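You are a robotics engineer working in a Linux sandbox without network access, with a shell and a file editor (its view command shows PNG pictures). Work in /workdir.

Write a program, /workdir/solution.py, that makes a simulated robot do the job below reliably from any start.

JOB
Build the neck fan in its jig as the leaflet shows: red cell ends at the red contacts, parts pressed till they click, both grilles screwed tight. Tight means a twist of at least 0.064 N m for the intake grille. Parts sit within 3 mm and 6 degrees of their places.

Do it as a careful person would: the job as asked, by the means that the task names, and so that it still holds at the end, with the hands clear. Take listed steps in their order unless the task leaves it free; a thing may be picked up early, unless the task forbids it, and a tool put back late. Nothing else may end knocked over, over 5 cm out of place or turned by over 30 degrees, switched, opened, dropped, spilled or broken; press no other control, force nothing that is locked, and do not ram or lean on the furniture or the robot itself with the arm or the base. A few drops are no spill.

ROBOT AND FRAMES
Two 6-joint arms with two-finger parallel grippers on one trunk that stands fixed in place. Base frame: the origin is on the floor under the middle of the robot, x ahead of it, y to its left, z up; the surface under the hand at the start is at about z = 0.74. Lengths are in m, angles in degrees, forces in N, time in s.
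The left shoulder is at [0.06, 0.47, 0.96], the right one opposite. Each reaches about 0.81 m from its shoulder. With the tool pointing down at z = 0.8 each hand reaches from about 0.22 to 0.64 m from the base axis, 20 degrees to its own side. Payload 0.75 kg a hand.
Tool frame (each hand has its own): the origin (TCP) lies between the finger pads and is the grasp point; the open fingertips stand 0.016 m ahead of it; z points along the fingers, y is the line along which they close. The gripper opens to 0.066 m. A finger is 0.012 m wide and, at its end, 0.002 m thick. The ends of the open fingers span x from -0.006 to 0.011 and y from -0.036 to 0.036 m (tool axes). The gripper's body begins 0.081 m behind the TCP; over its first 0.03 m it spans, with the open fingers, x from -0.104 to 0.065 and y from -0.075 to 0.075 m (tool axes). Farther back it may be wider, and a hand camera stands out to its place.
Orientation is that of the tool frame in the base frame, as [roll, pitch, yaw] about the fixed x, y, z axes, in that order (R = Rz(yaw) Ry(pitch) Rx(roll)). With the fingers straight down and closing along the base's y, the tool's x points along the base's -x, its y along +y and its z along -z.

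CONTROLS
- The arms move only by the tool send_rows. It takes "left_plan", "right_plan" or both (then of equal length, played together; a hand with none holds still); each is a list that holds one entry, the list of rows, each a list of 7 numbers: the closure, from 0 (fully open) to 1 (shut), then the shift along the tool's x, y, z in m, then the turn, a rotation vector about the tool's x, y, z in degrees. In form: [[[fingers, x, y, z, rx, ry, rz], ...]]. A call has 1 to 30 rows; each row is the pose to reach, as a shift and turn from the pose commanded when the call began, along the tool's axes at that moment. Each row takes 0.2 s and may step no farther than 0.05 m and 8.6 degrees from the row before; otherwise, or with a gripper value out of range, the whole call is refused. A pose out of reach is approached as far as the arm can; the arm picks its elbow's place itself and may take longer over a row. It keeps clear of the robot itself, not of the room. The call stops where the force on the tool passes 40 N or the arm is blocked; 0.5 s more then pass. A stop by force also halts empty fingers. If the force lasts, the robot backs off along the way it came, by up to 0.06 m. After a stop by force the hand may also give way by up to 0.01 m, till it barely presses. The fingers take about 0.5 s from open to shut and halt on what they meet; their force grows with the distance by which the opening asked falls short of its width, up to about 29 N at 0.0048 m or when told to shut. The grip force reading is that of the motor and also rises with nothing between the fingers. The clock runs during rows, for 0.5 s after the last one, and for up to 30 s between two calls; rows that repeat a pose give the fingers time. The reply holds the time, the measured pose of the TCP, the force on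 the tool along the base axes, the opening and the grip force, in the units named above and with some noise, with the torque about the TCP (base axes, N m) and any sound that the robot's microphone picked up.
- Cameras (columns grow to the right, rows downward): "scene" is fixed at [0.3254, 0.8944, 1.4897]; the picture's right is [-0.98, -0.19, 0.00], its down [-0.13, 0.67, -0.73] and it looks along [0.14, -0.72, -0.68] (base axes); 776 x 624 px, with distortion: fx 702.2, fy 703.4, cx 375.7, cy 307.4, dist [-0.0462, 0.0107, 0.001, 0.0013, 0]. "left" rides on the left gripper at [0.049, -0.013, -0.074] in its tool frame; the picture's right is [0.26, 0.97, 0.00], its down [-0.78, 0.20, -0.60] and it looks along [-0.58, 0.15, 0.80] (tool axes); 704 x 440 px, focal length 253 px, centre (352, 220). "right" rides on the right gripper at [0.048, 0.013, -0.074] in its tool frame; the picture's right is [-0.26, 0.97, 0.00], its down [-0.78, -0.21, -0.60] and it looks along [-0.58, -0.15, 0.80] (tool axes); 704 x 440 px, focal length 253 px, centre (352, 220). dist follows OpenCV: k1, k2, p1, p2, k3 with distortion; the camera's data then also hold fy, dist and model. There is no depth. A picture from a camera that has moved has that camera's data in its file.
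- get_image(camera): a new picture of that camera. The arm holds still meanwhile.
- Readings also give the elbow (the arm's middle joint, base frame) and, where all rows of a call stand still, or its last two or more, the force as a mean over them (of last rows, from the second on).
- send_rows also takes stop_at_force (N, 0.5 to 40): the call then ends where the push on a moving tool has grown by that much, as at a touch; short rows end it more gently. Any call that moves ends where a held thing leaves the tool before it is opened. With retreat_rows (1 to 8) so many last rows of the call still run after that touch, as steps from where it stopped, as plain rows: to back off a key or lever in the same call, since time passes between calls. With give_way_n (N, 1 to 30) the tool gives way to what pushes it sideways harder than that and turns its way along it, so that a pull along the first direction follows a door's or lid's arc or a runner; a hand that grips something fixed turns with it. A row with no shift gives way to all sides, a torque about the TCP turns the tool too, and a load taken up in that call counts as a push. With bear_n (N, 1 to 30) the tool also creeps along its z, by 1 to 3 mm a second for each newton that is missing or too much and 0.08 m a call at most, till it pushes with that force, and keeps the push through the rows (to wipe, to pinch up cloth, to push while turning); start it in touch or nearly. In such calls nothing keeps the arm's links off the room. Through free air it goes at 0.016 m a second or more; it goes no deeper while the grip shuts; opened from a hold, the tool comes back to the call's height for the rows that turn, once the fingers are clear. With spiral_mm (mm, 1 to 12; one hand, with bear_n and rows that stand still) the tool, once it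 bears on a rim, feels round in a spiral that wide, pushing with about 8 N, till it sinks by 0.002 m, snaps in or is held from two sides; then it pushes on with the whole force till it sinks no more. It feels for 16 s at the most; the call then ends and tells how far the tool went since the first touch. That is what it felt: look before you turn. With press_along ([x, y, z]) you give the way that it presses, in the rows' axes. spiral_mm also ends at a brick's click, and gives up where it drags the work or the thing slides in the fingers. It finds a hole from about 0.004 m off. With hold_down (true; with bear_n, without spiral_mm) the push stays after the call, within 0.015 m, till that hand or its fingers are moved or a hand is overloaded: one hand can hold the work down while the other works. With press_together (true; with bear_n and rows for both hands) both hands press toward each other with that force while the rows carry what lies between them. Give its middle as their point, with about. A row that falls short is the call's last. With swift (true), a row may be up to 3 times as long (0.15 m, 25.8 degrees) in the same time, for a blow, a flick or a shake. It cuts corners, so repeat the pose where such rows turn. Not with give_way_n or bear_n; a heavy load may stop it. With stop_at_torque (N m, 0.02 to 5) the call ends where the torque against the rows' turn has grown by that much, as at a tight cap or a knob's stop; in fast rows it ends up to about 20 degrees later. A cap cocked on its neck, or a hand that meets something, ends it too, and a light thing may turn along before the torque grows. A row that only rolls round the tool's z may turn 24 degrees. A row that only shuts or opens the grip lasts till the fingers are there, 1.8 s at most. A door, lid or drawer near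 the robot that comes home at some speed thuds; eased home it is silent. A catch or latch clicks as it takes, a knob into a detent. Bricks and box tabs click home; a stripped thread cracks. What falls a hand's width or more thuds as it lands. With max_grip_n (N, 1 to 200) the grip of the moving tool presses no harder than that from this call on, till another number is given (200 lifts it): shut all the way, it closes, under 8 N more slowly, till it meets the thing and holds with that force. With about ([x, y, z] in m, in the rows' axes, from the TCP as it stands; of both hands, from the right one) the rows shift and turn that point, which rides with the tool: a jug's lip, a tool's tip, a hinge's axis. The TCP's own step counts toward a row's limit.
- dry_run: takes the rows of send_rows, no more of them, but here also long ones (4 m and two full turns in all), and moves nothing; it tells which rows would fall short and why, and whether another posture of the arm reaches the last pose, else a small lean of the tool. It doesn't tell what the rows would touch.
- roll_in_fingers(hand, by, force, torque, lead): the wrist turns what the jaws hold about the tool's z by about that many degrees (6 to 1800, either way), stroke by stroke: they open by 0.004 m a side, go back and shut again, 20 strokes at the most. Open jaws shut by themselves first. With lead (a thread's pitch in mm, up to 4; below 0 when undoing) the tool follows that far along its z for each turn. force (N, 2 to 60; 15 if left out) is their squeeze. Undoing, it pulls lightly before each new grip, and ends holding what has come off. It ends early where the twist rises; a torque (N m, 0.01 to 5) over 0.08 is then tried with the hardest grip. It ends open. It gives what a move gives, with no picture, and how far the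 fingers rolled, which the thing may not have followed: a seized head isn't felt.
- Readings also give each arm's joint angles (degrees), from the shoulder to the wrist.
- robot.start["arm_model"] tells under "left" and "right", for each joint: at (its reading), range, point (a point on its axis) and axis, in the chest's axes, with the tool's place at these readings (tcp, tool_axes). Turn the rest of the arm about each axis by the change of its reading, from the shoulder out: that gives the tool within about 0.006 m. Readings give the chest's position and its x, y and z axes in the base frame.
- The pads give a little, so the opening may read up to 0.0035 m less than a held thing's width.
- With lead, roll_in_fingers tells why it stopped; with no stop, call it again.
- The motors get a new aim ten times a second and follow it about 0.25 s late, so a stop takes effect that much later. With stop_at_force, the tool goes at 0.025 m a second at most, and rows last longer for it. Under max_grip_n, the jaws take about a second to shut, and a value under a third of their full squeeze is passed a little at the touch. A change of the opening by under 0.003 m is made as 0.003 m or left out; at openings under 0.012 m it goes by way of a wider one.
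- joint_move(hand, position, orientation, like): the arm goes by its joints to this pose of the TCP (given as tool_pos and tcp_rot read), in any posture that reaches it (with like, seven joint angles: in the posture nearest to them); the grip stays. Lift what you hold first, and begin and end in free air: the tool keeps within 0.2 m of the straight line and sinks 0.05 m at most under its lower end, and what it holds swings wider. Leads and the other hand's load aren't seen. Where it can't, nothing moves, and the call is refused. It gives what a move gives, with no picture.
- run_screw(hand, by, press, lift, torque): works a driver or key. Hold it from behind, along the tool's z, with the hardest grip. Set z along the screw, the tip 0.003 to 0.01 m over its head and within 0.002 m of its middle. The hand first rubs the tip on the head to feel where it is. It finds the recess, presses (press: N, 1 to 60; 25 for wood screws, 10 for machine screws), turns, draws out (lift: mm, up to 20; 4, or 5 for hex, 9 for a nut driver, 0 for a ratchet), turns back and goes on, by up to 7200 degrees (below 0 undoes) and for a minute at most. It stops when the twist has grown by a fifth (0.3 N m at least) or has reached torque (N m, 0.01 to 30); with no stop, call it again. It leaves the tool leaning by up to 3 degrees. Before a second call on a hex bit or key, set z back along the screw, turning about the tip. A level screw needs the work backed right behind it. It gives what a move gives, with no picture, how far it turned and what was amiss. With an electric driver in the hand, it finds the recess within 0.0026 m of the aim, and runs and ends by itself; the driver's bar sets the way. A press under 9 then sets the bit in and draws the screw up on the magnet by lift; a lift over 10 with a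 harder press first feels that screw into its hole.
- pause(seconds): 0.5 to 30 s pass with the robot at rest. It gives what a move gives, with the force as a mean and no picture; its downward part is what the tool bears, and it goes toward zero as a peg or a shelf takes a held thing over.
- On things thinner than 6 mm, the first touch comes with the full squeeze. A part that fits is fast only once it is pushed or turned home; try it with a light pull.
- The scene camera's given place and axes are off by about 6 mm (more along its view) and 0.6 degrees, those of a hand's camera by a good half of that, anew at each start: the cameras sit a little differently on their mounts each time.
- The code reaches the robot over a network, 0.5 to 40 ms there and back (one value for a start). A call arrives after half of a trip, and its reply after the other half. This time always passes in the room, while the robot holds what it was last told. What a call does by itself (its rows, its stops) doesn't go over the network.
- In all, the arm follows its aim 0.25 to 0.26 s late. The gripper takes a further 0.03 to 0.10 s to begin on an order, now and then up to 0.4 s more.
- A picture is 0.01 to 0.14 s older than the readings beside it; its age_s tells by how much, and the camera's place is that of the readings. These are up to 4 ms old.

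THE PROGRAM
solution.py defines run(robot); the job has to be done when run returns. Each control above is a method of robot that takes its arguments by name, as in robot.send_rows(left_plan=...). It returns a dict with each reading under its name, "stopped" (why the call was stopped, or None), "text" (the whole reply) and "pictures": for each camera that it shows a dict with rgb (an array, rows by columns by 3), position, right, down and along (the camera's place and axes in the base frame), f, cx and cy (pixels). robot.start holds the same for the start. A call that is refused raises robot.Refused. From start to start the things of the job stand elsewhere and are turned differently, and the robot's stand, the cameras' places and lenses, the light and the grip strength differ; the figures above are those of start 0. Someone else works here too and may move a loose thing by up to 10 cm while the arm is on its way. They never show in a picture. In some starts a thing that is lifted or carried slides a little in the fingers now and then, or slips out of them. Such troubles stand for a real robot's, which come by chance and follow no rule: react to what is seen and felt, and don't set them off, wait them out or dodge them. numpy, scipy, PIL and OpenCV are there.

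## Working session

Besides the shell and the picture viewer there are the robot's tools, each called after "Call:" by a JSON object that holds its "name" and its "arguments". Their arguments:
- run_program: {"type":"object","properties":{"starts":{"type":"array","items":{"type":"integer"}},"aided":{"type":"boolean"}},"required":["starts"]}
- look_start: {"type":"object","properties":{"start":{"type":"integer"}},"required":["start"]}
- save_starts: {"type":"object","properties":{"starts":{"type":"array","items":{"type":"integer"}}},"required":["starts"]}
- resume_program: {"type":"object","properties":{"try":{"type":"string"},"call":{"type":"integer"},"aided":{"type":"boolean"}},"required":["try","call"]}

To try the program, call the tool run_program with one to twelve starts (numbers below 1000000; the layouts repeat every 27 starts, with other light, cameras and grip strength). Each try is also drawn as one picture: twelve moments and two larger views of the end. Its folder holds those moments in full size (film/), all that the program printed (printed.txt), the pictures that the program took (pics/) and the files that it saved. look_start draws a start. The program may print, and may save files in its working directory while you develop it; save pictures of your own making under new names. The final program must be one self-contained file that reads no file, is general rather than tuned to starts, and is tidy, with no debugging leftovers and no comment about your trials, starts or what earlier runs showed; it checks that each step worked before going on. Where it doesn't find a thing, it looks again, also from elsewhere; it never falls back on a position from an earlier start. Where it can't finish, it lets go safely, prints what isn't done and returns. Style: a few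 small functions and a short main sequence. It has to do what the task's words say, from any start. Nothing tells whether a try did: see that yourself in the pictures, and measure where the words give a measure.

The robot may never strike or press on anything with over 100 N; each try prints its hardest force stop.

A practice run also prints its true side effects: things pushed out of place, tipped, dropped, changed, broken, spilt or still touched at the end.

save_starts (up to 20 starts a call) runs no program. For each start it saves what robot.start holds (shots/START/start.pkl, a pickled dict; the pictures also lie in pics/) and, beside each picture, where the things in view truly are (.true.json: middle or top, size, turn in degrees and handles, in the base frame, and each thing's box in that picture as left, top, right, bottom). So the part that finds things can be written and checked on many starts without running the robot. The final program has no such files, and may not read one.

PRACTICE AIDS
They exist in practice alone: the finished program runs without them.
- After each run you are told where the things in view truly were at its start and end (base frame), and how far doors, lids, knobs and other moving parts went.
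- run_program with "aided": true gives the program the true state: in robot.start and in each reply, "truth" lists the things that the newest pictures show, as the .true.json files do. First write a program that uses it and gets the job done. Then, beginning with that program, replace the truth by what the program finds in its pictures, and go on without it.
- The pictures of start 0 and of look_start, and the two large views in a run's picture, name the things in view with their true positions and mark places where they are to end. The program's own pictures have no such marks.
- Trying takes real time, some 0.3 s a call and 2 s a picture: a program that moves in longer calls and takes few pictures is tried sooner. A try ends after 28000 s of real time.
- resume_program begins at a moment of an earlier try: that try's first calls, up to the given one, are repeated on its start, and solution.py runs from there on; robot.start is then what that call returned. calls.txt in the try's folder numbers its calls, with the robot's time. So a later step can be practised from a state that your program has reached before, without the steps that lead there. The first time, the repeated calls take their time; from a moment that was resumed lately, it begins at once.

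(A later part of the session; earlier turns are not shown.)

```bash
cd /workdir; cat src/c_vision.py src/d_arm.py
```

```text
# ---------------------------------------------------------------- fitting shapes to pictures

class View:
    """A picture, evened out in brightness, with the camera's pose as the arm's model gives it."""

    def __init__(self, picture, pose, hand):
        rgb = picture['rgb'].astype(np.float32)
        green = rgb[..., 1][rgb[..., 1] > 1.25 * rgb[..., 0] + 5]
        self.rgb = rgb * (np.clip(TABLE[1] / np.median(green), 0.7, 1.5) if green.size > 5000 else 1)
        self.f, self.centre = picture['f'], np.array([picture['cx'], picture['cy']]) - 0.5
        self.size, self.pose, self.hand = np.array(rgb.shape[1::-1]), pose, hand

    def project(self, points):
        return points[..., :2] / np.maximum(points[..., 2:], 0.1) * self.f + self.centre

    def rays(self, uv):
        return np.concatenate([(uv - self.centre) / self.f, np.ones_like(uv[..., :1])], -1)

    def colours(self, uv):
        return cv2.remap(self.rgb, uv.astype(np.float32), None, cv2.INTER_LINEAR, borderMode=cv2.BORDER_REPLICATE)


def cast(view, scene, uv):
    """Depth and shaded colour that the scene (in the camera's frame) gives at these pixels."""
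    A, B, C = scene.faces.transpose(1, 0, 2)
    volume, corners = (A * np.cross(B, C)).sum(1), view.project(scene.faces)
    aside = (corners.max(1) < uv.min(0)).any(1) | (corners.min(1) > uv.max(0)).any(1)
    ahead = scene.faces[:, :, 2] > 0
    front = np.flatnonzero((volume < 0) & ahead.any(1) & ~(aside & ahead.all(1)))
    A, B, C, volume = A[front], B[front], C[front], volume[front]
    walls = [np.cross(P, Q).T.astype(np.float32) for P, Q in ((A, B), (B, C), (C, A))]
    shade = 0.55 + 0.45 * np.clip(unit(np.cross(B - A, C - A)) @ view.pose[2, :3], -0.3, 1)
    paint = np.r_[scene.colours[front] * shade[:, None], [TABLE]]
    rays, depth, face = view.rays(uv).astype(np.float32), np.full(len(uv), 2000.), np.full(len(uv), -1)
    for k in range(0, len(uv), 512):
        a, b, c = (rays[k:k + 512] @ wall for wall in walls)
        i, j = np.nonzero(np.maximum(np.maximum(a, b), c) <= 0)
        t = volume[j] / (a[i, j] + b[i, j] + c[i, j] - 1e-12)
        order = np.argsort(-t)
        depth[k + i[order]], face[k + i[order]] = t[order], j[order]
    return depth, paint[face]


def visible_edges(view, shape, T, others, count):
    """Points on the edges that the shape shows at T: own coordinates, pixels, normals, contrasts."""
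    seen = shape.at(T)
    facing = (seen.sides * seen.edges[:, :1]).sum(2) < 0
    live = np.flatnonzero(np.where(seen.sharp, facing.any(1), facing[:, 0] != facing[:, 1]))
    a, b = shape.edges[live, 0], shape.edges[live, 1]
    length = norm(b - a, axis=1) * view.f / np.maximum(norm(seen.edges[live].mean(1), axis=1), 30)
    total = np.cumsum(length)
    marks = np.arange(0, total[-1], max(1.0, total[-1] / count))
    k = np.searchsorted(total, marks)
    own = a[k] + (b - a)[k] * ((total[k] - marks) / length[k])[:, None]
    points = apply(T, own)
    uv = view.project(points)
    normal = unit((view.project(apply(T, own + 0.01 * unit(b - a)[k])) - uv)[:, ::-1] * [1, -1])
    ok = (points[:, 2] > 15) & (uv > 3).all(1) & (uv < view.size - 4).all(1)
    own, z, uv, normal = own[ok], points[ok, 2], uv[ok], normal[ok]
    if not ok.any():
        return own, uv, normal, own
    depth, paint = cast(view, seen + others if others else seen, np.r_[uv, uv + normal, uv - normal])
    depth, (_, outer, inner) = depth.reshape(3, -1), paint.reshape(3, -1, 3)
    ok = (depth[0] > z - 0.4) & (depth[1:].min(0) > z - 6) & (norm(outer - inner, axis=1) > 25)
    return own[ok], uv[ok], normal[ok], (outer - inner)[ok]


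def colour_steps(view, uv, normal, contrast, reach):
    """Places and strengths of the steps along the normals whose colours change the expected way."""
    s = np.arange(-reach - 1, reach + 1.1, 0.5)
    grid, side = uv[:, None] + s[:, None] * normal[:, None], normal[:, None, ::-1] * [1, -1]
    line = sum(view.colours(grid + k * side) for k in (-1, 0, 1)) / 3
    slope = line[:, 3:] - line[:, :-3]
    along = (slope * unit(contrast)[:, None]).sum(2)
    power = along - 0.5 * np.sqrt(np.maximum((slope ** 2).sum(2) - along ** 2, 0))
    a, b, c = power[:, :-2], power[:, 1:-1], power[:, 2:]
    peak = (b >= a) & (b > c) & (b > 5)
    strength = np.where(peak, b, 0)
    where = s[2:-3] + 0.25 + np.where(peak, 0.25 * (c - a) / (2 * b - a - c + 1e-6), 0)
    return where, strength / (strength.max(1, keepdims=True) + 20)


def nearest_step(where, strength, at, sigma):
    weight = strength ** 2 * np.exp(-0.5 * ((where - at[:, None]) / sigma) ** 2)
    total = weight.sum(1) + 1e-9
    return (weight * where).sum(1) / total - at, total / (total + 0.06)


def fit(view, shape, frame, spread, others=None, reaches=(8, 3), count=400, start=np.eye(4)):
    """Moves the shape from the given frame (world) until its edges meet those of the picture.

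    spread holds the doubt in each of the frame's six freedoms; a seventh unknown is how far bright
    areas bleed into dark ones. Returns the new frame, the share of edges met and the covariance.
    """
    origin, move, bleed = inv(view.pose) @ frame, start, 0
    others = sum(S for S in (view.hand, others and others.at(inv(view.pose))) if S)
    info = prior = np.diag(1 / np.square([*spread, 0.3]))
    for reach in reaches:
        own, uv, normal, contrast = visible_edges(view, shape, origin @ move, others, count)
        if len(own) < 12:
            return frame @ move, 0, inv(prior)[:6, :6]
        where, strength = colour_steps(view, uv, normal, contrast, reach)
        trust, darkward = np.minimum(norm(contrast, axis=1) / 120, 1), np.clip(contrast.sum(1) / -250, -1, 1)
        for sigma in np.geomspace(reach / 2, max(reach / 8, 0.6), 8):
            T = origin @ move
            points = apply(T, own)
            at = ((view.project(points) - uv) * normal).sum(1) + bleed * darkward
            miss, met = nearest_step(where, strength, at, sigma)
            pull = np.c_[normal, -(normal * points[:, :2]).sum(1) / points[:, 2]] * view.f / points[:, 2:] @ T[:3, :3]
            J = np.c_[pull, np.radians(np.cross(own, pull)), darkward]
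            W = J.T * met * trust / sigma ** 2 * min(0.5, 100 / len(own))
            info = W @ J + prior
            step = np.linalg.solve(info, W @ miss - prior @ [*to_twist(move), bleed])
            move, bleed = move @ from_twist(step[:6]), bleed + step[6]
    return frame @ move, (met * trust).sum() / trust.sum(), inv(info)[:6, :6]


def covered(view, shape):
    """The pixels that the fingers and the given shape (world) cover, with a margin."""
    u, v = np.meshgrid(*(np.arange(1.5, n, 4) for n in view.size))
    scene = view.hand + shape.at(inv(view.pose)) if shape else view.hand
    mask = cast(view, scene, np.c_[u.ravel(), v.ravel()])[0].reshape(u.shape) < 2000
    return cv2.resize(cv2.dilate(np.uint8(mask), np.ones((3, 3))), view.size, interpolation=cv2.INTER_NEAREST) > 0


def search(view, shape, span, hidden, centre, radius):
    """(score, pose) wherever the flattened picture is like the shape from above, turned within the span of angles."""
    points = shape.faces.reshape(-1, 3)
    low, high, height = points.min(0)[:2] - 5, points.max(0)[:2] + 5, min(0.8 * points[:, 2].max(), 16)
    cell = np.clip(max(high - low) / 60, 1.25, 4)
    count = np.ceil((high - low) / cell).astype(int)
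    template = cv2.resize(from_above(shape, low, low + count * cell, cell / 3)[1].copy(), count, interpolation=cv2.INTER_AREA)
    image = np.where(hidden[..., None], np.float32(TABLE), view.rgb)
    half = int((radius + max(high - low) / 2) / cell)
    grain = np.float32(np.indices((2 * half, 2 * half, 3)).sum(0) % 2 * 16 - 8)
    K = np.array([[view.f, 0, view.centre[0]], [0, view.f, view.centre[1]], [0, 0, 1]])
    found = []
    for yaw in np.arange(0, max(span, 1), np.clip(1100 / max(high - low), 6, 20)):
        plane = shift(*centre) @ turn(2, yaw - span / 2) @ shift(-half * cell, -half * cell)
        H = K @ (inv(view.pose) @ plane @ shift(z=height))[:3, [0, 1, 3]] * [cell, cell, 1]
        flat = cv2.warpPerspective(image, H, (2 * half, 2 * half), flags=cv2.INTER_LINEAR | cv2.WARP_INVERSE_MAP, borderValue=TABLE)
        score = cv2.matchTemplate(flat + grain, template, cv2.TM_CCOEFF_NORMED)
        for j, i in np.argwhere((score > 0.4) & (score >= cv2.dilate(score, np.ones((15, 15))))):
            found.append((score[j, i], plane @ shift(*((np.array([i, j]) - 0.5) * cell - low))))
    best = []
    for score, pose in sorted(found, key=lambda item: -item[0]):
        if len(best) < 4 and all(apart(pose, other) > 20 for _, other in best):
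            best.append((score, pose))
    return best


def likeness(view, shape, others=None):
    """How well the picture's colours agree with a shape (world): 1 if alike, 0 if it shows only the ground."""
    seen = shape.at(inv(view.pose))
    corners = view.project(seen.faces.reshape(-1, 3))
    low, high = np.clip(corners.min(0) - 4, 0, view.size - 1), np.clip(corners.max(0) + 4, 0, view.size - 1)
    uv = np.dstack(np.meshgrid(*np.linspace(low, high, 40).T)).reshape(-1, 2)
    (depth, paint), colours = cast(view, seen, uv), view.colours(uv[None])[0]
    behind, ground = cast(view, view.hand + others.at(inv(view.pose)) if others else view.hand, uv)
    on, off = depth < behind, (depth >= 2000) & (behind >= 2000)
    bias = np.median(colours[off], 0) - TABLE if off.sum() > 50 else 0
    found, wanted = (colours - ground - bias * (behind >= 2000)[:, None])[on], (paint - ground)[on]
    return 2 * (found * wanted).sum() / ((found ** 2).sum() + (wanted ** 2).sum() + 1)


def slot_share(view, pose):
    """About 0.85 if the opening at a cover's narrow end is a slot across it, about 0.5 if it is round."""
    grid = np.dstack(np.meshgrid(*[np.arange(-9, 9.1, 0.5)] * 2, [18.3])).reshape(37, 37, 3)
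    light = view.colours(view.project(apply(inv(view.pose) @ pose @ shift(119.4), grid))).sum(2)
    moments = cv2.moments(np.maximum(light.min() + 0.55 * (np.median(light) - light.min()) - light, 0))
    return moments['mu02'] / (moments['mu02'] + moments['mu20'] + 1e-9)


def detect(view, name, hidden, centre, radius):
    """(score, name, pose) for whatever looks like such a part on the table."""
    kind, found = KINDS[name], []
    for rest in kind.rests:
        shape = kind.shape.at(rest)
        for score, place in search(view, shape, 360 if lean(rest) > 45 else kind.period, hidden, centre, radius):
            place, quality, _ = fit(view, shape, place, [5, 5, 1, 0.5, 0.5, 8 if kind.period else 0.1], JIG, (5, 3), 150)
            if 'cover' in name and (slot_share(view, place) > 0.66) != (name == 'socket cover'):
                quality /= 2
            found.append((score * quality * likeness(view, shape.at(place), JIG), name, place @ rest))
    return found


def holed(view, face, x, y, radius):
    """Whether a face shows a dark hole at this place."""
    points = np.dstack([[arc(k * radius, x=x, y=y) for k in (0.42, 1.67)], np.zeros((2, 24))])
    middle, ring = np.median(view.colours(view.project(apply(inv(view.pose) @ face, points))).sum(2), 1)
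    return middle < 0.8 * ring


def flipped(views, kind, pose):
    """Whether the holes in a part's underside show that it is the other way up than this pose of its middle has it."""
    vote = 0
    for view in views:
        facing = unit(view.pose[:3, 3] - pose[:3, 3]) @ pose[:3, 2]
        seen = fit(view, kind.shape.at(inv(kind.middle)), pose, [4, 4, 1, 1, 1, 2], None, (kind.radius / 6 + 3, 4, 3))[0]
        face = seen @ turn(0, 180 * (facing < 0)) @ shift(*kind.middle[:3, 3] * [-1, -1, 1])
        vote += facing if any(holed(view, face, *hole) for hole in kind.holes) else -facing
    return bool(kind.holes) and vote > 0.2 * pose[2, 2]


def mosaic(views):
    """The table as one picture from far above, put together from the views; black where none shows it."""
    top = View({'rgb': np.zeros((375, 300, 3)), 'f': 2500, 'cx': 137.5, 'cy': 187.5}, shift(z=1e4) @ turn(0, 180), None)
    ground, layers = apply(top.pose, 1e4 * top.rays(np.dstack(np.meshgrid(*map(np.arange, top.size))))), []
    for view in views:
        points = apply(inv(view.pose), ground)
        uv = view.project(points).astype(np.float32)
        hidden = cv2.remap(np.uint8(covered(view, None)), uv, None, cv2.INTER_NEAREST, borderValue=1)
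        hidden |= (points[..., 2] < 50) | (norm(points, axis=2) > 700)
        layers.append(np.ma.masked_array(view.colours(uv), np.dstack([hidden] * 3)))
    top.rgb = np.ma.median(np.ma.stack(layers), 0).filled(0).astype(np.float32)
    return top


# ---------------------------------------------------------------- finding a part that may lie anyhow

def mismatch(seen, paint):
    """From 0 to 1: how unlike the seen colours are to the painted ones, in any likely light."""
    light = np.clip((seen * paint).sum(-1) / ((paint ** 2).sum(-1) + 1), 0.65, 1.25)
    off = ((seen - light[..., None] * paint) ** 2).sum(-1)
    return off / (off + (10 + 0.06 * norm(seen, axis=-1)) ** 2)


@functools.cache
def aspects(kind):
    """How a part looks from all round: for each direction 120 points on it and 40 around it, their colours and its area."""
    lens = View({'rgb': np.zeros((64, 64, 3)), 'f': 24000 / kind.radius, 'cx': 32, 'cy': 32}, DOWN, None)
    uv, shape, table = np.indices((64, 64)).reshape(2, -1).T, kind.shape.at(inv(kind.middle)), []
    for a in range(0, 181, 12):
        for b in np.linspace(0, 360, int(30 * np.sin(np.radians(a))) + 1, endpoint=False):
            T = shift(z=1000) @ turn(0, a) @ turn(2, b)
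            depth, paint = cast(lens, shape.at(T), uv)
            away = cv2.distanceTransform(np.uint8(depth >= 2000).reshape(64, 64), cv2.DIST_L2, 3).ravel()
            on, around = np.flatnonzero(away == 0), np.flatnonzero(np.abs(away - 2 - 40 / kind.radius) < 1)
            k = np.r_[on[np.arange(120) * len(on) // 120], around[np.arange(40) * len(around) // 40]]
            table.append((T[2, :3], apply(inv(T), lens.rays(uv[k]) * np.where(away[k] == 0, depth[k], 1000)[:, None]), paint[k], len(on)))
    return [np.float32(column) for column in zip(*table)]


class Clues:
    """Where a view differs from what the known scene (world) would show, within a field of marked squares."""

    def __init__(self, view, scene, field):
        uv = np.indices(view.size[::-1] // 2)[::-1].reshape(2, -1).T * 2 + 0.5
        depth, paint = cast(view, view.hand + scene.at(inv(view.pose)), uv)
        points = apply(view.pose, view.rays(uv) * depth[:, None])
        low = (points[:, 2] < 50) & (depth < 800) & field[cells(points, 4)]
        image = np.float32(np.c_[depth, low, paint]).reshape(*view.size[::-1] // 2, 5).repeat(2, 0).repeat(2, 1)
        sheen = cv2.medianBlur(np.uint8(np.clip(view.rgb - image[..., 2:], -30, 50) + 30), 101) - np.float32(30)
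        odds = [mismatch(view.rgb, np.roll(image[..., 2:], step, (0, 1)) + more)
                for step in itertools.product((-2, 0, 2), repeat=2) for more in (0, sheen)]
        self.view, self.depth, self.odd = view, image[..., 0], np.min(odds, 0) * image[..., 1]

    def places(self, kind, count, dice):
        """Points of the scene at which something of the part's colours shows."""
        tints = np.unique(kind.shape.colours, axis=0)
        alike = self.odd - 0.6 * np.min([mismatch(self.view.rgb, 0.9 * tint) for tint in tints], 0)
        chance = cv2.blur(np.maximum(alike, 0), (5, 5)).ravel().astype(float) ** 2 + 1e-12
        v, u = np.unravel_index(dice.choice(len(chance), count, p=chance / chance.sum()), self.depth.shape)
        return apply(self.view.pose, self.view.rays(np.c_[u, v]) * (self.depth[v, u] - dice.uniform(0, 20, count))[:, None])

    def support(self, kind, poses):
        """How much of the difference the part would explain with its middle at each of these poses."""
        directions, points, colours, areas = aspects(kind)
        T = np.float32(inv(self.view.pose) @ poses)
        k = ((T[:, None, :3, 3] @ T[:, :3, :3])[:, 0] @ directions.T).argmax(1)
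        seen = apply(T, points[k])
        uv = np.rint(self.view.project(seen)).astype(int)
        u, v = np.moveaxis(uv.clip(0, self.view.size - 1), -1, 0)
        shown, odd = (seen[..., 2] < self.depth[v, u] + 3) & (u == uv[..., 0]) & (v == uv[..., 1]), self.odd[v, u]
        gain = (odd - 0.6 * mismatch(self.view.rgb[v, u], colours[k])) * shown
        return (gain[:, :120].mean(1) - 0.4 * odd[:, 120:].mean(1)) * areas[k] / areas.max()


def support(clues, kind, poses):
    each = np.array([clue.support(kind, poses) for clue in clues])
    return 0.7 * each.min(0) + 0.3 * each.mean(0)


def guess_poses(clues, kind):
    """The likeliest poses of a part's middle at several places: random ones at first, which climb toward better support."""
    def posed(numbers):
        T = turn(2, numbers[:, 3]) @ turn(1, numbers[:, 4]) @ turn(0, numbers[:, 5])
        T[:, :3, 3] = numbers[:, :3]
        return T
    dice, sway = np.random.default_rng(0), np.array([400, *kind.sway])
    places = np.concatenate([clue.places(kind, 4000, dice) for clue in clues])
    angles = dice.uniform(-sway, sway, places.shape) * np.where(dice.random((len(places), 1)) < 0.5, [1, 0.03, 0.03], 1)
    numbers = np.c_[places + dice.normal(0, [kind.radius / 4] * 2 + [0], places.shape), angles]
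    scores = support(clues, kind, posed(numbers))
    reach = np.array([kind.radius / 6 + 3] * 2 + [6, 25, *np.minimum(sway[1:] / 3, 25)])
    for count, size in zip(np.geomspace(200, 16, 16).astype(int), np.geomspace(1, 0.1, 16)):
        best = numbers[np.argsort(-scores)[:2500]]
        rivals = np.tril(norm(best[:, None, :2] - best[:, :2], axis=2) < kind.radius + 25, -1).sum(1)
        best = best[np.argsort(rivals > count / 5, kind='stable')[:count]]
        tries = best[:, None] + size * reach * dice.normal(size=(count, 2500 // count, 6)) * (np.arange(2500 // count) > 0)[:, None]
        tries[..., 4:] = tries[..., 4:].clip(-1.2 * sway[1:], 1.2 * sway[1:])
        scores = support(clues, kind, posed(tries.reshape(-1, 6))).reshape(count, -1)
        numbers, scores = tries[np.arange(count), scores.argmax(1)], scores.max(1)
    return posed(numbers)


# ---------------------------------------------------------------- the arms

SIGN = {'left': -1, 'right': 1}
MOUNT = {'left': shift(48.5, -13, -74) @ turn(2, 75.17) @ turn(0, -36.63),
         'right': shift(48.5, 13, -74) @ turn(2, 104.83) @ turn(0, -36.63)}
TABLE_Z = 740
STIFFNESS = np.array([110, 300, 300, 50, 50, 50])  # N m per radian
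PARKED = np.array([15, -10, 115, 0, 75, 15])
LOWEST, HIGHEST = np.array([-170, -100, 20, -170, 14, -168]), np.array([170, 69, 170, 170, 122, 168])


class Failure(Exception):
    """Something that ends the job."""


class Trouble(Failure):
    """A step that did not work, and may be tried again."""


def forward(side, q):
    """The tool's pose for six joint angles."""
    s = SIGN[side]
    arm = shift(60, -470 * s, 220) @ turn(2, s * q[0]) @ turn(1, q[1]) @ shift(60, 0, 300) @ turn(1, q[2] - 90)
    return arm @ shift(300) @ turn(0, s * q[3]) @ turn(1, q[4]) @ turn(0, s * q[5]) @ shift(199.7) @ turn(1, 90)


def inverse(side, T):
    """The joint angles for a pose or an array of poses; beyond its reach the elbow's angle is 11."""
    s, upper = SIGN[side], np.hypot(60, 300)
    x, y, z = np.moveaxis(T[..., :3, 3] - 199.7 * T[..., :3, 2] - [60, -470 * s, 220], -1, 0)
    bend = np.arccos(np.clip((x * x + y * y + z * z - upper ** 2 - 300 ** 2) / (600 * upper), -1, 1))
    swing, crank = np.degrees(np.arctan2(y, x)), np.degrees(np.arctan(0.2))
    lift = np.degrees(np.arctan2(np.hypot(x, y), z) - np.arctan2(300 * np.sin(bend), upper + 300 * np.cos(bend))) - crank
    elbow = np.degrees(bend) + crank
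    W = turn(1, 90 - lift - elbow) @ turn(2, -swing) @ T @ turn(1, -90)
    wrist = np.degrees([s * np.arctan2(W[..., 1, 0], -W[..., 2, 0]), np.arccos(np.clip(W[..., 0, 0], -1, 1)),
                        s * np.arctan2(W[..., 0, 1], W[..., 0, 2])])
    return np.stack([s * swing, lift, elbow, *wrist], -1)


class Arm:
    """One arm. Its poses are true ones in the world: the readings, corrected by what its camera saw."""

    DOUBT = np.array([1, 1.5, 1.5, 2.5, 2.5, 2.5, 30, 30, 2, 0.2, 0.2, 5, 0.5, 0.5, 0.5, 0.2, 0.2, 0.2])

    def __init__(self, robot, side, sounds):
        self.robot, self.side, self.sounds, self.closure, self.drags, self.failures = robot, side, sounds, 0.0, [], []
        self.load = self.width = self.grip = self.pinched = None
        self.mount, self.stand, self.errors, self.sightings = MOUNT[side], shift(-420, -60), np.zeros(18), []
        self.read(robot.start)

    def read(self, reply):
        T = shift(*np.multiply(reply[self.side + '_tool_pos'], 1000) - [0, 0, TABLE_Z])
        T[:3, :3] = Rotation.from_euler('xyz', reply[self.side + '_tcp_rot'], degrees=True).as_matrix()
        self.q, self.opening = inverse(self.side, T), 1000 * reply[self.side + '_gripper_width']
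        self.force, self.moment, self.reply = np.array(reply[self.side + '_force']), np.array(reply[self.side + '_moment']), reply
        self.sounds.update({sound: reply['text'].count(sound) for sound in ('snap', 'pop')})
        if self.load:
            self.load.trail = [(self.tool @ inv(self.grip) @ self.load.kind.middle)[:2, 3]] + self.load.trail[:1]
            if self.opening < max(self.width - 4, self.width / 2):
                self.load = None
                raise Trouble('it slipped out of the fingers')

    def take(self, part, pose):
        """Notes that the fingers have closed on a part at this pose."""
        self.load, self.width = part, self.opening
        self.grip = self.pinched = inv(pose) @ self.tool

    @property
    def pressure(self):
        """The upward force, beyond what the joints' friction showed while the tool was sinking freely."""
        return self.force[2] - np.median(self.drags[-5:] or [3])

    def model(self, q, errors):
        """The errors are six joint offsets, a twist of the arm's stand and a twist of its hand."""
        return from_twist(errors[6:12]) @ self.stand @ forward(self.side, (q + errors[:6]).T) @ from_twist(errors[12:])

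    @property
    def tool(self):
        return self.model(self.q, self.errors)

    def joints(self, T):
        before, after = from_twist(self.errors[6:12]) @ self.stand, from_twist(self.errors[12:])
        return inverse(self.side, inv(before) @ T @ inv(after)) - self.errors[:6]

    def reaches(self, T):
        q = self.joints(T)
        return ((q > LOWEST) & (q < HIGHEST)).all(-1)

    def learn(self, q, camera, covariance):
        """Adds a measured camera pose and fits the arm's errors to all of them."""
        floor = np.diag(np.square([0.5, 0.5, 0.5, 0.15, 0.15, 0.15]))
        self.sightings.append((q, camera, np.linalg.cholesky(inv(4 * covariance + floor)).T))
        qs, cameras, weights = map(np.array, zip(*self.sightings))

        def misses(errors):
            miss = to_twist(cameras @ inv(self.model(qs, errors) @ self.mount))
            return np.r_[(weights @ miss[..., None]).ravel(), errors / self.DOUBT]
        self.errors = least_squares(misses, self.errors, loss='soft_l1', f_scale=2, xtol=1e-4, ftol=1e-4).x

    def view(self, picture, q, opening):
        return View(picture, self.model(q, self.errors) @ self.mount, finger_shape(opening).at(inv(self.mount)))

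    def photograph(self):
        reply = self.robot.get_image(camera=self.side)
        return reply['pictures'][self.side], self.q, self.opening

    def find_mount(self):
        """Measures where the camera sits from where it sees the fingertips."""
        upright = turn(0, 180)
        view = View(self.photograph()[0], upright @ MOUNT[self.side], None)
        tool, quality, _ = fit(view, finger_shape(self.opening), upright, [3, 3, 3, 0.2, 0.2, 0.2], reaches=(30, 10, 4, 3))
        self.mount = inv(tool) @ view.pose
        return quality > 0.75

    def aim(self, target, distance, yaw, tilt):
        """The tool pose from which the target shows in the clear upper part of the picture."""
        T = turn(2, yaw) @ turn(1, -tilt) @ DOWN
        return shift(*(target - apply(T @ self.mount, distance * unit(np.array([0, -0.4, 1]))))) @ T

    def rows(self, moves, **options):
        plan = [[self.closure, *(np.divide(move, [1000, 1000, 1000, 1, 1, 1])).tolist()] for move in moves]
        height = self.tool[2, 3]
        try:
            self.read(self.robot.send_rows(**{self.side + '_plan': [plan]}, **options))
        except self.robot.Refused:
            raise Trouble('the arm refused a move')
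        if self.tool[2, 3] < height - 1.5 and self.pressure < 6:
            self.drags.append(self.force[2])

    def open_to(self, opening, **options):
        self.closure = float(np.clip(1 - opening / 66, 0, 1))
        self.rows(np.zeros((3, 6)), **options)

    def swing(self, q):
        """Goes to these joint angles, through free air."""
        goal, self.drags = forward(self.side, q), []
        try:
            self.read(self.robot.joint_move(hand=self.side, position=((goal[:3, 3] + [0, 0, TABLE_Z]) / 1000).tolist(),
                                            orientation=Rotation.from_matrix(goal[:3, :3]).as_euler('xyz', degrees=True).tolist(),
                                            like=np.insert(q, 2, 0).tolist()))
        except self.robot.Refused:
            log('REFUSED', self.q, q)
            raise Trouble('the arm found no way')

    def follow(self, path, **options):
        """Moves through these joint angles."""
        self.rows(to_twist(inv(forward(self.side, self.q)) @ forward(self.side, path.T)), **options)

    def change(self, angles, count=2):
        """Adds these joint angles to the commanded ones."""
        move = to_twist(inv(forward(self.side, self.q)) @ forward(self.side, self.q + angles))
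        self.rows(np.linspace(0, move, count + 1)[1:])

    def step(self, T):
        """Makes good the way from where the tool is to T."""
        self.change(self.joints(T) - self.q, min(int(norm((T - self.tool)[:3, 3]) / 4 + norm(self.joints(T) - self.q)) + 2, 30))

    def creep(self, T, drop):
        """Sinks a little and steers the fingertips over T. The big joints stick, so only the wrist steers."""
        steering = np.eye(6)[[1, 3, 4, 5]]
        poses = np.r_[self.model(self.q + steering, self.errors), [T]] @ TIP
        here = self.tool @ TIP
        *effects, miss = np.c_[poses[:, :3, 3] - here[:3, 3], to_twist(poses @ inv(here))[:, 5]]
        self.change(np.linalg.solve(np.transpose(effects), [*0.7 * miss[:2], -drop, 0.5 * miss[3]]) @ steering)

    def wind(self, axis, angle, **options):
        """Turns the hand clockwise round an upright axis."""
        poses = shift(*axis) @ turn(2, np.linspace(0, -angle, int(angle / 8.2) + 2)[1:]) @ shift(*-axis) @ self.tool
        self.follow(self.joints(poses), **options)

    def miss(self, T):
        """Where the fingertips are, counted from where they would be at T."""
        return ((self.tool - T) @ TIP)[:3, 3]

    def push(self, force, moment=(0, 0, 0)):
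        """Adds this force and moment at the fingertips, by asking of each joint what they would bend it."""
        poses = self.model(self.q + np.eye(6), self.errors)
        levers, axes = ((poses - self.tool) @ TIP)[:, :3, 3] * np.degrees(0.001), to_twist(poses @ inv(self.tool))[:, 3:]
        self.change(np.degrees((levers @ force + axes @ moment) / STIFFNESS), 2 + int(norm(force) / 4))

    def ease(self):
        """Takes back what the hand presses with, downward and sideways, so that it does not spring when it comes free."""
        start = self.tool
        fs = []  #dev
        for _ in range(5):
            self.rows(np.zeros((3, 6)))
            force = self.reply[self.side + '_mean force'] - np.array([0, 0, 2])
            fs.append(np.round(force))  #dev
            if norm(force) < 5 or norm(self.miss(start)) > 4.5:
                break
            self.push(0.7 * force, self.moment * [0.7, 0.7, 0])
        log('  ease', *fs, self.moment, 'moved', self.miss(start), to_twist(self.tool @ inv(start))[3:])

    def bearing(self, force):
        """The options with which a move presses straight down."""
        return {'bear_n': force, 'press_along': (-self.tool[2, :3]).tolist()}

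    def spiral(self, force):
        self.rows(np.zeros((8, 6)), spiral_mm=3, **self.bearing(force))
```

```bash
cd /workdir; cat src/e_bench.py src/f_survey.py
```

```text
# ---------------------------------------------------------------- the bench and the ways across it

HOVER = 65  # the height from which the hand comes down
PLAY, SLACK = 10, 7  # how much wider than a part the fingers open, to pick it up and to let it go
TOUCH, PUSH = 4.5, 33  # the force that counts as a touch, and the hardest push
FIRM = 0.3  # the twist (N m) at which a grille is tight for sure, whatever the joints' friction adds
THREAD = 1000  # the least turn that brings a grille down its thread
SURE = 0.36  # the score above which a find of the survey needs no closer look
FAINT, CLEAR = 0.03, 0.075  # the scores above which a lost part may be there, and is
LEGS = 14  # how often a part may be picked up
CLOCKWISE = turn(2, np.arange(0, -360, -10))
SLIDES = [shift(x) for x in (0, 4, -4, 8, -8)] + [turn(1, 15), turn(1, -15)]  # how a part may move in the grip
Leg = collections.namedtuple('Leg', 'arm source grip width target final')


class Part:
    """A part with its place in the shell.

    While it is lost it has no pose, only a trail of where it last was. Decoys are poses at which it was wrongly seen.
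    """

    def __init__(self, name, *place):
        self.name, self.kind, self.goal = name, KINDS[name], shift(*place)
        self.pose, self.trail, self.decoys, self.searches, self.fitted = None, [], [], 0, False

    @property
    def shape(self):
        return self.kind.shape.at(self.pose)

    def lose(self):
        self.pose, self.trail = None, [(self.pose @ self.kind.middle)[:2, 3]]


class Relief:
    """The heights of whatever stands on the table, grown sideways by 1, 6 and 15 mm."""

    def __init__(self, shape):
        heights = from_above(shape, LOW, HIGH, 1)[0].copy()
        self.fine, self.near, self.wide = (cv2.dilate(heights, np.ones((2 * r + 1, 2 * r + 1))) for r in (1, 6, 15))

    def gap(self, heights, points):
        """The least height of each set of points above the relief."""
        return (points[..., 2] - heights[cells(points, 1)]).min(-1)


def strain(arm, poses, opening, relief):
    """How awkward each of these tool poses is to come down to; infinite if out of reach or obstructed."""
    q, cost = arm.joints(poses), np.full(poses.shape[:-2], np.inf)
    ok = arm.reaches(poses) & arm.reaches(shift(z=HOVER) @ poses)
    T, (tips, body) = poses[ok], hand_points(opening)
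    room, tips = relief.gap(relief.wide, apply(T, body)), apply(T, tips)
    gaze = np.degrees(np.arccos(-T[:, 2, :3] @ unit(TIP[:3, 3] - arm.mount[:3, 3])))
    stretch = np.maximum((q[ok][:, [1, 2, 4]] - [60, 55, 32]) / [4, -20, -10], 0)
    posture = (lean(T) / 25) ** 2 + (gaze / 55) ** 4 + (stretch ** 2).sum(1) + (q[ok][:, 5] / 160) ** 4
    crowding = 1.5 * (relief.gap(relief.near, tips) < 0) + np.clip(1 - room / 25, 0, 1)
    for failed in arm.failures:
        posture += (norm((T - failed)[:, :3, 3], axis=1) < 30) * np.where((T * failed)[:, :3, :3].sum((1, 2)) > 2.7, 3, 1)
    cost[ok] = np.where((relief.gap(relief.fine, tips) > 0.3) & (room > 5), posture + crowding, np.inf)
    return cost


def cheapest(arms, kind, holds, sources, targets, onward, relief):
    """For each source pose, the cost of the best leg to any target plus its onward cost; and that leg for the first."""
    costs, best, final = np.full(len(sources), np.inf), None, onward.max() == 0
    near = np.argsort(onward)[:300]
    ends, awry = targets[near, None] @ kind.spins, np.r_[[0] * len(kind.spins), 3 + np.abs(kind.skews) / 6]
    for arm, (grip, width) in itertools.product(arms, holds):
        pinch = shift(*(grip @ TIP)[:3, 3])
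        starts = sources[:, None] @ np.r_[kind.spins, pinch @ turn(2, kind.skews) @ inv(pinch)]
        shaky = 5 * (width < 6) + apart(pinch, kind.middle) / 20
        placing = (1 if final else 0.5) * strain(arm, ends @ grip, width + SLACK, relief) + onward[near, None] + shaky
        if placing.min() < costs.max():
            picking = 0.5 * strain(arm, starts @ grip, width + PLAY, relief) + awry
            if picking[0].min() + placing.min() < costs[0]:
                best = Leg(arm, starts[0, picking[0].argmin()], grip, width, ends.reshape(-1, 4, 4)[placing.argmin()], final)
            costs = np.minimum(costs, picking.min(1) + placing.min())
    return costs, best


class Bench:
    """All that is known of the work place. Bare marks the free table top, in squares of 4 mm."""

    def __init__(self, robot):
        self.sounds = collections.Counter()
        self.arms = [Arm(robot, side, self.sounds) for side in SIGN]
        self.parts = [Part(*step) for step in STEPS]
        self.furniture, self.bare = JIG, None

    @property
    def clicked(self):
        """Whether the part that is being fitted has clicked home, and all that popped out has clicked again."""
        return self.sounds['snap'] - self.sounds['pop'] > sum(p.fitted and p.name != 'grille' for p in self.parts)

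    def scene(self, without=None):
        return sum([self.furniture, SHELL] + [p.shape for p in self.parts if p.pose is not None and p is not without])

    def assembly(self, without=None):
        return sum([SHELL] + [p.shape for p in self.parts if p.pose is p.goal and p is not without])

    def spots(self, kind, period, relief):
        """Poses on the table in which a part has room around it: the roomiest in each square of 48 mm."""
        room = 4 * cv2.distanceTransform(np.uint8(self.bare & (relief.fine[::4, ::4] == 0)), cv2.DIST_L2, 5)
        outline = np.unique(np.round(np.r_[kind.shape.faces.mean(1), kind.shape.faces[:, 0]] * [1, 1, 0] / 6) * 6, axis=0)
        squares = np.array([[shift(x + dx, y + dy) for dx in (0, 12, -12, 24) for dy in (0, 12, -12, 24)]
                            for x in range(-168, 220, 48) for y in range(-432, 433, 48)])
        spots = []
        for yaw in range(0, period or 1, 30):
            least = np.minimum(room[cells(apply(squares @ turn(2, yaw), outline), 4)].min(-1), 32)
            spots.append(squares[np.arange(len(squares)), least.argmax(1)][least.max(1) >= 12] @ turn(2, yaw))
        return np.concatenate(spots)

    def route(self, part):
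        """The part to move next and its leg: straight to its place, or by way of free spots on the table."""
        kind, relief, stages = part.kind, Relief(self.scene(without=part)), part.kind.stages(part.pose)
        spots = self.spots(kind, 360 if len(stages) > 3 else kind.period, relief)
        onward, legs = np.zeros(1), []
        for holds, release, rest in stages:
            costs, leg = cheapest(self.arms, kind, holds, np.r_[[part.pose], spots @ rest],
                                  spots @ release if legs else part.goal[None], onward, relief)
            onward = np.minimum(costs[1:] + 1.5, onward if legs and release is rest else np.inf)
            legs.append((costs[0], leg))
            cost, leg = min(legs, key=lambda item: item[0])
            if cost <= onward.min(initial=np.inf):
                break
        self.cost = cost  #dev
        return (part, leg) if leg else self.way_out(part)

    def way_out(self, part):
        """A part and a leg that free a hemmed-in one: a loose neighbour goes to a free spot, or it is pinched higher up."""
        outline = part.shape.faces[:, 0, :2]
        loose = [other for other in self.parts if other.pose is not None and not other.fitted and other is not part]
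        near = [other for other in loose if norm(other.shape.edges.mean(1)[:, None, :2] - outline, axis=2).min() < 25]
        for each, higher in [(other, 0) for other in near] + [(part, 4.5)]:
            kind, relief = each.kind, Relief(self.scene(without=each))
            spots = self.spots(kind, kind.period, relief) @ kind.rests[-1]
            distance = norm((spots @ kind.middle - part.pose @ part.kind.middle)[:, :2, 3], axis=1)
            holds = [(shift(z=higher) @ grip, width) for grip, width in kind.holds]
            leg = cheapest(self.arms, kind, holds, each.pose[None], spots, 1 + np.abs(distance - 150) / 50, relief)[1]
            if leg:
                return each, leg
        part.lose()
        raise Trouble('no hand can take it to its place')

    def travel(self, arm, goal):
        """Goes to these joint angles by the most direct way that clears everything; the other arm stands aside."""
        for other in self.arms:
            if other is not arm and np.abs(other.q - PARKED).max() > 10:
                self.travel_alone(other, PARKED)
        self.travel_alone(arm, goal)

    def travel_alone(self, arm, goal):
        relief, points = Relief(self.scene()), np.concatenate(hand_points(arm.opening))[::2]
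        if arm.load:
            points = np.r_[points, apply(inv(arm.grip), arm.load.kind.shape.faces.mean(1))]

        def room(path):
            qs = np.concatenate([np.linspace(a, b, 25) for a, b in zip([arm.q] + path, path)])
            return min(relief.gap(relief.wide, apply(arm.model(qs, arm.errors), points)).min(), 18)
        ends = np.array([arm.q, goal])
        raised = [arm.joints(shift(z=z) @ arm.model(ends, arm.errors)).clip(LOWEST, HIGHEST) for z in (30, 80)]
        tucked = np.where([1, 0, 0, 1, 0, 1], ends, PARKED)
        for q in max(([*way, goal] for way in [[], *raised, tucked]), key=room):
            for stage in np.linspace(arm.q, q, int(np.abs(q - arm.q).max() / 60) + 2)[1:]:
                arm.swing(stage)

    def look_at(self, arm, target, distance=310, yaws=range(-60, 61, 20), unlike=()):
        """A shot of a point from the handiest pose unlike those of the given views, or None if there is no such pose."""
        poses = np.array([arm.aim(np.array(target), distance, yaw, tilt) for yaw in yaws for tilt in (-15, 0, 15, 30, 45)])
        cost = strain(arm, shift(z=-40) @ poses, 66, Relief(self.scene()))
        for view in unlike:
            cost += 10 * np.maximum(0.7 - norm(unit((poses @ arm.mount)[:, :3, 3] - target) - unit(view.pose[:3, 3] - target), axis=1), 0)
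        if cost.min() < np.inf:
            self.travel(arm, arm.joints(poses[cost.argmin()]))
            if arm.closure:
                arm.open_to(66)
            return arm.photograph()


# ---------------------------------------------------------------- looking around

def sight_jig(arm, shot):
    """Looks for the jig in a shot, and corrects the arm's model by it."""
    view, jig = arm.view(*shot), JIG + SHELL
    guesses = [np.eye(4)] + [pose for _, pose in search(view, jig, 360, covered(view, None), (80, 0), 260)[:2]]
    frame, quality, covariance = max((fit(view, jig, guess, [20, 20, 10, 4, 4, 4], reaches=(20, 10, 4, 3), count=800)
                                      for guess in guesses), key=lambda result: result[1])
    if quality > 0.72:
        if not arm.sightings:
            arm.stand = inv(level(frame)) @ arm.stand
        arm.learn(shot[1], inv(frame) @ view.pose, covariance)


def calibrate(bench, arm):
    """Finds the jig and takes it in from several sides; returns the shots."""
    shots, s = [], SIGN[arm.side]
    for x, y in ((40, 0), (40, 150), (40, -150), (-60, 0), (120, 0)):
        if not arm.sightings:
            shots.append(bench.look_at(arm, (x, y, 0), 350, [20 * s]))
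            if shots[-1]:
                sight_jig(arm, shots[-1])
    for x, yaw, distance in ((70, 0, 330), (70, 70, 270), (70, -50, 270), (60, 30, 220), (100, 100, 330), (40, -20, 250)):
        if 0 < len(arm.sightings) < 5:
            shots.append(bench.look_at(arm, (x, -20 * s, 0), distance, [yaw * s]))
            if shots[-1]:
                sight_jig(arm, shots[-1])
    if len(arm.sightings) < 2:
        raise Failure('the jig was not found')
    return [arm.view(*shot) for shot in shots if shot]


def find_furniture(bench, views):
    """The jig, the robot's trunk and the leaflet."""
    top, foot = mosaic(views), patch(oblong(60, 420, 30), 0, WHITE) + patch(oblong(110, 470, 5), -0.02, TABLE)
    guesses = [pose for _, pose in search(top, foot, 96, top.rgb.max(2) == 0, (330, 0), 150)[:2]]
    fits = [fit(view, LEAFLET, guess, [15, 15, 0.5, 0.1, 0.1, 4], reaches=(15, 6, 3)) for view in views for guess in guesses]
    sure = [(np.trace(covariance) / quality ** 8, k) for k, (_, quality, covariance) in enumerate(fits) if quality > 0.7]
    leaflet = [fits[min(sure)[1]][0]] if sure else guesses
    trunk = prism(oblong(300, 1300, 28), 0, 90, DARK).at(level(from_twist(bench.arms[0].errors[6:12]) @ bench.arms[0].stand))
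    return sum([JIG, trunk] + [LEAFLET.at(pose) for pose in leaflet])


def find_bare(bench, views):
    """Where the table is green, or is covered only by a part that will leave nothing behind."""
    red, green, blue = np.moveaxis(mosaic(views).rgb[::-1], -1, 0)
    bare = cv2.morphologyEx(np.uint8((green > red + 10) & (green > blue - 5)), cv2.MORPH_CLOSE, np.ones((5, 5))) > 0
    parts = sum([JIG] + [p.shape for p in bench.parts if p.pose is not None and p.name != 'cell'])
    bare = cv2.morphologyEx(np.uint8(bare | (Relief(parts).wide[::4, ::4] > 0)), cv2.MORPH_OPEN, np.ones((5, 5)))
    regions = cv2.connectedComponents(bare)[1]
    return regions == regions[cells(np.zeros(2), 4)]


def overlaps(name, pose, other_name, other_pose):
    """Whether two finds are too close to be two things."""
    a, b = (apply(T, KINDS[n].shape.faces.mean(1)[::3])[:, :2] for n, T in ((name, pose), (other_name, other_pose)))
    return any(cv2.pointPolygonTest(cv2.convexHull(np.float32(p)), q.mean(0).tolist(), True) > -3 for p, q in ((a, b), (b, a)))


def finds_in(bench, view, names, centre=None, radius=280):
    """Whatever the view shows of these kinds of part, within the arms' reach."""
    if centre is None:
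        ray = view.pose[:3, :3] @ [0, -0.3, 1]
        centre = (view.pose[:3, 3] - ray * view.pose[2, 3] / ray[2])[:2]
    hidden = covered(view, bench.furniture)
    return [find for name in names for find in detect(view, name, hidden, centre, radius)
            if find[0] > 0.05 and abs(find[2][1, 3] - bench.arms[0].stand[1, 3]) < 640]


def distinct(finds, name):
    """The finds of this name that are the best of all at their places, the best first."""
    kept = []
    for find in sorted(finds, key=lambda find: -find[0] - KINDS[find[1]].radius / 1000):
        if not any(overlaps(*find[1:], *other[1:]) for other in kept):
            kept.append(find)
    return [find for find in kept if find[1] == name]


def shoot(bench, place, distance, unlike=()):
    """A list with one view of a place from about this distance, by the nearer arm if it can; empty if neither can."""
    arms = sorted(bench.arms, key=lambda arm: apart(shift(*place), arm.stand @ shift(60, -470 * SIGN[arm.side])))
    for more, arm in itertools.product((0, 70, 140), arms):
        shot = bench.look_at(arm, (*place, 0), distance + more, range(-120, 121, 20), unlike)
        if shot:
            view = arm.view(*shot)
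            frame, quality, _ = fit(view, JIG + bench.assembly(), np.eye(4), [2.5, 2.5, 2, 0.5, 0.5, 0.6], None, (10, 4, 3), 900)
            view.pose = inv(frame) @ view.pose if quality > 0.6 else view.pose
            return [view]
    return []


def survey(bench, views):
    """Adds views of the whole table to the given ones, and gives a pose to each part that they show."""
    for arm in bench.arms[::-1]:
        for x, y in ((-140, 110), (0, 220), (170, 230), (200, 420), (40, 420), (-120, 380)):
            shot = bench.look_at(arm, (x, -y * SIGN[arm.side], 0))
            views += [arm.view(*shot)] if shot else []
    finds = [find for view in views for find in finds_in(bench, view, KINDS)]
    for name in KINDS:
        parts = [part for part in bench.parts if part.name == name]
        for score, _, pose in distinct(finds, name)[:len(parts) + 5]:
            if score < SURE and sum(find[0] > SURE for find in distinct(finds, name)) < len(parts):
                finds += [find for view in shoot(bench, pose[:2, 3], 190) for find in finds_in(bench, view, [name], pose[:2, 3], 120)]
        poses = [pose for score, _, pose in distinct(finds, name) if score > 0.2][:len(parts)]
        for part, pose in zip(parts, sorted(poses, key=lambda pose: -pose[1, 3])):
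            part.pose = pose
            log('found', name, to_twist(pose)[[0, 1, 2, 5]], [round(f[0], 2) for f in finds if f[2] is pose])


def make_out(bench, part, views, field):
    """The score and the middle's pose of whatever in these views is most like the part, however it lies."""
    kind, scene = part.kind, bench.scene()
    clues, shape, finds = [Clues(view, scene + TOP, field) for view in views], kind.shape.at(inv(kind.middle)), []
    twins = [other.pose @ kind.middle for other in bench.parts if other.kind is kind and other.pose is not None]
    for pose in [*guess_poses(clues, kind), *(find[2] @ kind.middle for find in finds_in(bench, views[0], [part.name]))]:
        qualities = []
        for view in views * 2:
            pose, quality, _ = fit(view, shape, pose, [1.5, 1.5, 1.5, 4, 4, 4], scene, (6, 3), 200)
            qualities.append(quality)
        doubts = (pose[2, 2] < -0.7) + sum(apart(pose, other) < 15 for other in part.decoys + twins * 5)
        finds.append((np.mean(qualities) ** 2 * support(clues, kind, pose[None])[0] * 0.6 ** doubts, pose))
    return max(finds, key=lambda find: find[0])


def examine(bench, part, spot, field):
    """Looks closely at a spot from two sides; returns the score and the pose of the part if it is there."""
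    distance = max(180, 3 * part.kind.radius)
    views = shoot(bench, spot, distance)
    views += shoot(bench, spot, distance, views)
    if not views:
        return 0, None
    checkviews(bench, part, views)  #dev
    score, pose = make_out(bench, part, views, field & (norm(SQUARES - spot, axis=2) < part.kind.radius + 50))
    pose = pose @ turn(0, 180 * flipped(views, part.kind, pose)) @ inv(part.kind.middle)
    flat = level(pose) @ part.kind.rests[-1]
    log('  closer', score, to_twist(pose))
    snap(views[0], [part.kind.shape.at(pose)], (pose @ part.kind.middle)[:3, 3], text=f'closer {score:.2f}')
    return score, flat if pose[2, 2] > 0.97 and abs(pose[2, 3] - flat[2, 3]) < 4 else pose


def hunt(bench, part):
    """Yields (score, pose) for each thing that is like a lost part: first where it last was, then all over the table."""
    trail = np.linspace(part.trail[0], part.trail[-1], int(norm(part.trail[0] - part.trail[-1]) / 150 + 1.5)) if part.trail else []
    grid = np.array([(x, y) for y in (0, -220, 220, -420, 420) for x in (-70, 140)]) + 25 * part.searches * (-1) ** part.searches
    field = cv2.erode(cv2.morphologyEx(np.uint8(bench.bare), cv2.MORPH_CLOSE, np.ones((21, 21))), np.ones((3, 3))) > 0
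    for place in [*trail, *sorted(grid, key=lambda place: norm(place - trail[0]) if part.trail else 0)]:
        views = shoot(bench, place, 270)
        checkviews(bench, part, views)  #dev
        for _ in range(2 * len(views)):
            score, pose = make_out(bench, part, views, field)
            log('  hunt', place, score, to_twist(pose))
            if score < FAINT:
                break
            yield examine(bench, part, pose[:2, 3], field)
            field &= norm(SQUARES - pose[:2, 3], axis=2) > 25


def relocate(bench, part):
    """Gives a lost part the pose of the first clear find, or else that of the best faint one."""
    best, pose = FAINT, None
    for score, found in hunt(bench, part):
        if score > best:
            best, pose = score, found
        if best > CLEAR:
            break
    part.pose, part.searches = pose, part.searches + (best <= CLEAR)
    if pose is None:
        raise Trouble('it was not found')


def get_bearings(bench):
    for arm in bench.arms:
        arm.swing(PARKED)
    views = []
    for arm in bench.arms:
        for swing in (0, 25, 50):
            if arm.find_mount():
                break
            arm.swing(PARKED + [swing, 10, -10, 0, 0, 0])
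        arm.stand = bench.arms[0].stand
        views += calibrate(bench, arm)
    bench.furniture = find_furniture(bench, views)
    survey(bench, views)
    bench.bare = find_bare(bench, views)
```

```bash
cd /workdir; ls runs/058_start211 runs/058_start211/film; cat runs/058_start211/printed.txt | tail -30; ls runs/058_start211/pics | grep png | tr '\n' ' '; sed -n 380,480p runs/058_start211/calls.txt
```

```text
runs/058_start211:
calls.txt
film
film.png
pics
printed.txt
solution.py

runs/058_start211/film:
00_0s.png
01_24s.png
02_85s.png
03_110s.png
04_155s.png
05_197s.png
06_273s.png
07_338s.png
08_465s.png
09_577s.png
10_764s.png
11_843s.png
Traceback (most recent call last):
  File "solution.py", line 1527, in run
    install(bench, part)
    ~~~~~~~^^^^^^^^^^^^^
  File "solution.py", line 1500, in install
    advance(bench, part)
    ~~~~~~~^^^^^^^^^^^^^
  File "solution.py", line 1483, in advance
    relocate(bench, each)
    ~~~~~~~~^^^^^^^^^^^^^
  File "solution.py", line 1170, in relocate
    for score, found in hunt(bench, part):
                        ~~~~^^^^^^^^^^^^^
  File "solution.py", line 1160, in hunt
    score, pose = make_out(bench, part, views, field)
                  ~~~~~~~~^^^^^^^^^^^^^^^^^^^^^^^^^^^
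  File "solution.py", line 1132, in make_out
    pose, quality, _ = fit(view, shape, pose, [1.5, 1.5, 1.5, 4, 4, 4], scene, (6, 3), 200)
                       ~~~^^^^^^^^^^^^^^^^^^^^^^^^^^^^^^^^^^^^^^^^^^^^^^^^^^^^^^^^^^^^^^^^^
  File "solution.py", line 433, in fit
    own, uv, normal, contrast = visible_edges(view, shape, origin @ move, others, count)
                                ~~~~~~~~~~~~~^^^^^^^^^^^^^^^^^^^^^^^^^^^^^^^^^^^^^^^^^^^
  File "solution.py", line 386, in visible_edges
    marks = np.arange(0, total[-1], max(1.0, total[-1] / count))
                         ~~~~~^^^^
IndexError: index -1 is out of bounds for axis 0 with size 0
000_left.png 000_right.png 000_scene.png 003_left.png 005_left.png 008_left.png 011_left.png 014_left.png 017_left.png 018_right.png 023_right.png 027_right.png 030_right.png 034_right.png 036_right.png 038_right.png 041_right.png 043_right.png 045_right.png 049_left.png 051_left.png 053_left.png 055_left.png 057_left.png 060_left.png 064_left.png 072_left.png 087_left.png 094_left.png 101_left.png 142_left.png 150_left.png 170_left.png 188_left.png 198_left.png 234_right.png 243_right.png 254_right.png 283_left.png 292_left.png 306_left.png 317_left.png 353_right.png 361_right.png 372_right.png 395_left.png 405_left.png 418_left.png 428_left.png 467_left.png 470_left.png 472_left.png 476_left.png 481_left.png 483_left.png 485_left.png 489_left.png 494_left.png 498_left.png 502_left.png 504_left.png 508_left.png 511_left.png 515_left.png 519_left.png 524_left.png 528_left.png 533_right.png 535_right.png 538_right.png 540_right.png 543_left.png 545_left.png 549_left.png 554_left.png 558_left.png 562_left.png 564_left.png 566_left.png 568_left.png 571_left.png 573_left.png 577_right.png 579_right.png 581_right.png 380 493.8 s send_rows
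381 494.7 s send_rows
382 495.7 s send_rows
383 496.6 s send_rows
384 497.5 s send_rows
385 498.4 s send_rows
386 499.3 s send_rows
387 499.3 s get_image
388 500.6 s send_rows
389 501.5 s send_rows
390 502.4 s send_rows
391 503.3 s send_rows
392 504.2 s send_rows
393 505.1 s send_rows
394 506.1 s send_rows
395 507.0 s send_rows
396 507.9 s send_rows
397 508.8 s send_rows
398 509.8 s send_rows
399 510.7 s send_rows
400 511.6 s send_rows
401 512.5 s send_rows
402 513.4 s send_rows
403 514.4 s send_rows
404 515.3 s send_rows
405 516.2 s send_rows
406 517.1 s send_rows
407 518.2 s send_rows
408 519.6 s send_rows
409 520.7 s send_rows
410 521.9 s send_rows
411 523.0 s send_rows
412 524.1 s send_rows
413 525.2 s send_rows
414 526.2 s send_rows
415 527.3 s send_rows
416 528.4 s send_rows
417 529.7 s send_rows
418 531.0 s send_rows
419 533.0 s send_rows
420 538.9 s send_rows
421 545.1 s send_rows
422 546.6 s joint_move
423 548.0 s joint_move
424 548.0 s get_image
425 549.5 s joint_move
426 550.9 s send_rows
427 550.9 s get_image
428 558.0 s joint_move
429 558.0 s get_image
430 559.5 s joint_move
431 560.9 s joint_move
432 562.2 s joint_move
433 562.3 s get_image
434 577.0 s joint_move
435 578.4 s joint_move
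436 579.7 s joint_move
437 579.8 s get_image
438 587.1 s joint_move
439 587.1 s get_image
440 593.3 s joint_move
441 593.3 s get_image
442 594.8 s joint_move
443 596.0 s joint_move
444 597.3 s joint_move
445 597.3 s get_image
446 612.5 s joint_move
447 613.8 s joint_move
448 615.1 s joint_move
449 615.1 s get_image
450 616.6 s joint_move
451 617.9 s joint_move
452 619.2 s joint_move
453 619.2 s get_image
454 629.6 s joint_move
455 630.9 s joint_move
456 632.2 s joint_move
457 632.2 s get_image
458 639.9 s joint_move
459 640.0 s get_image
460 646.7 s joint_move
461 648.1 s joint_move
462 648.1 s get_image
463 655.7 s joint_move
464 657.1 s joint_move
465 657.1 s get_image
466 658.6 s joint_move
467 659.9 s joint_move
468 661.2 s joint_move
469 661.2 s get_image
470 677.2 s joint_move
471 678.5 s joint_move
472 679.8 s joint_move
473 679.8 s get_image
474 681.4 s joint_move
475 682.8 s joint_move
476 684.1 s joint_move
477 684.1 s get_image
478 693.9 s joint_move
479 695.3 s joint_move
480 696.6 s joint_move
```

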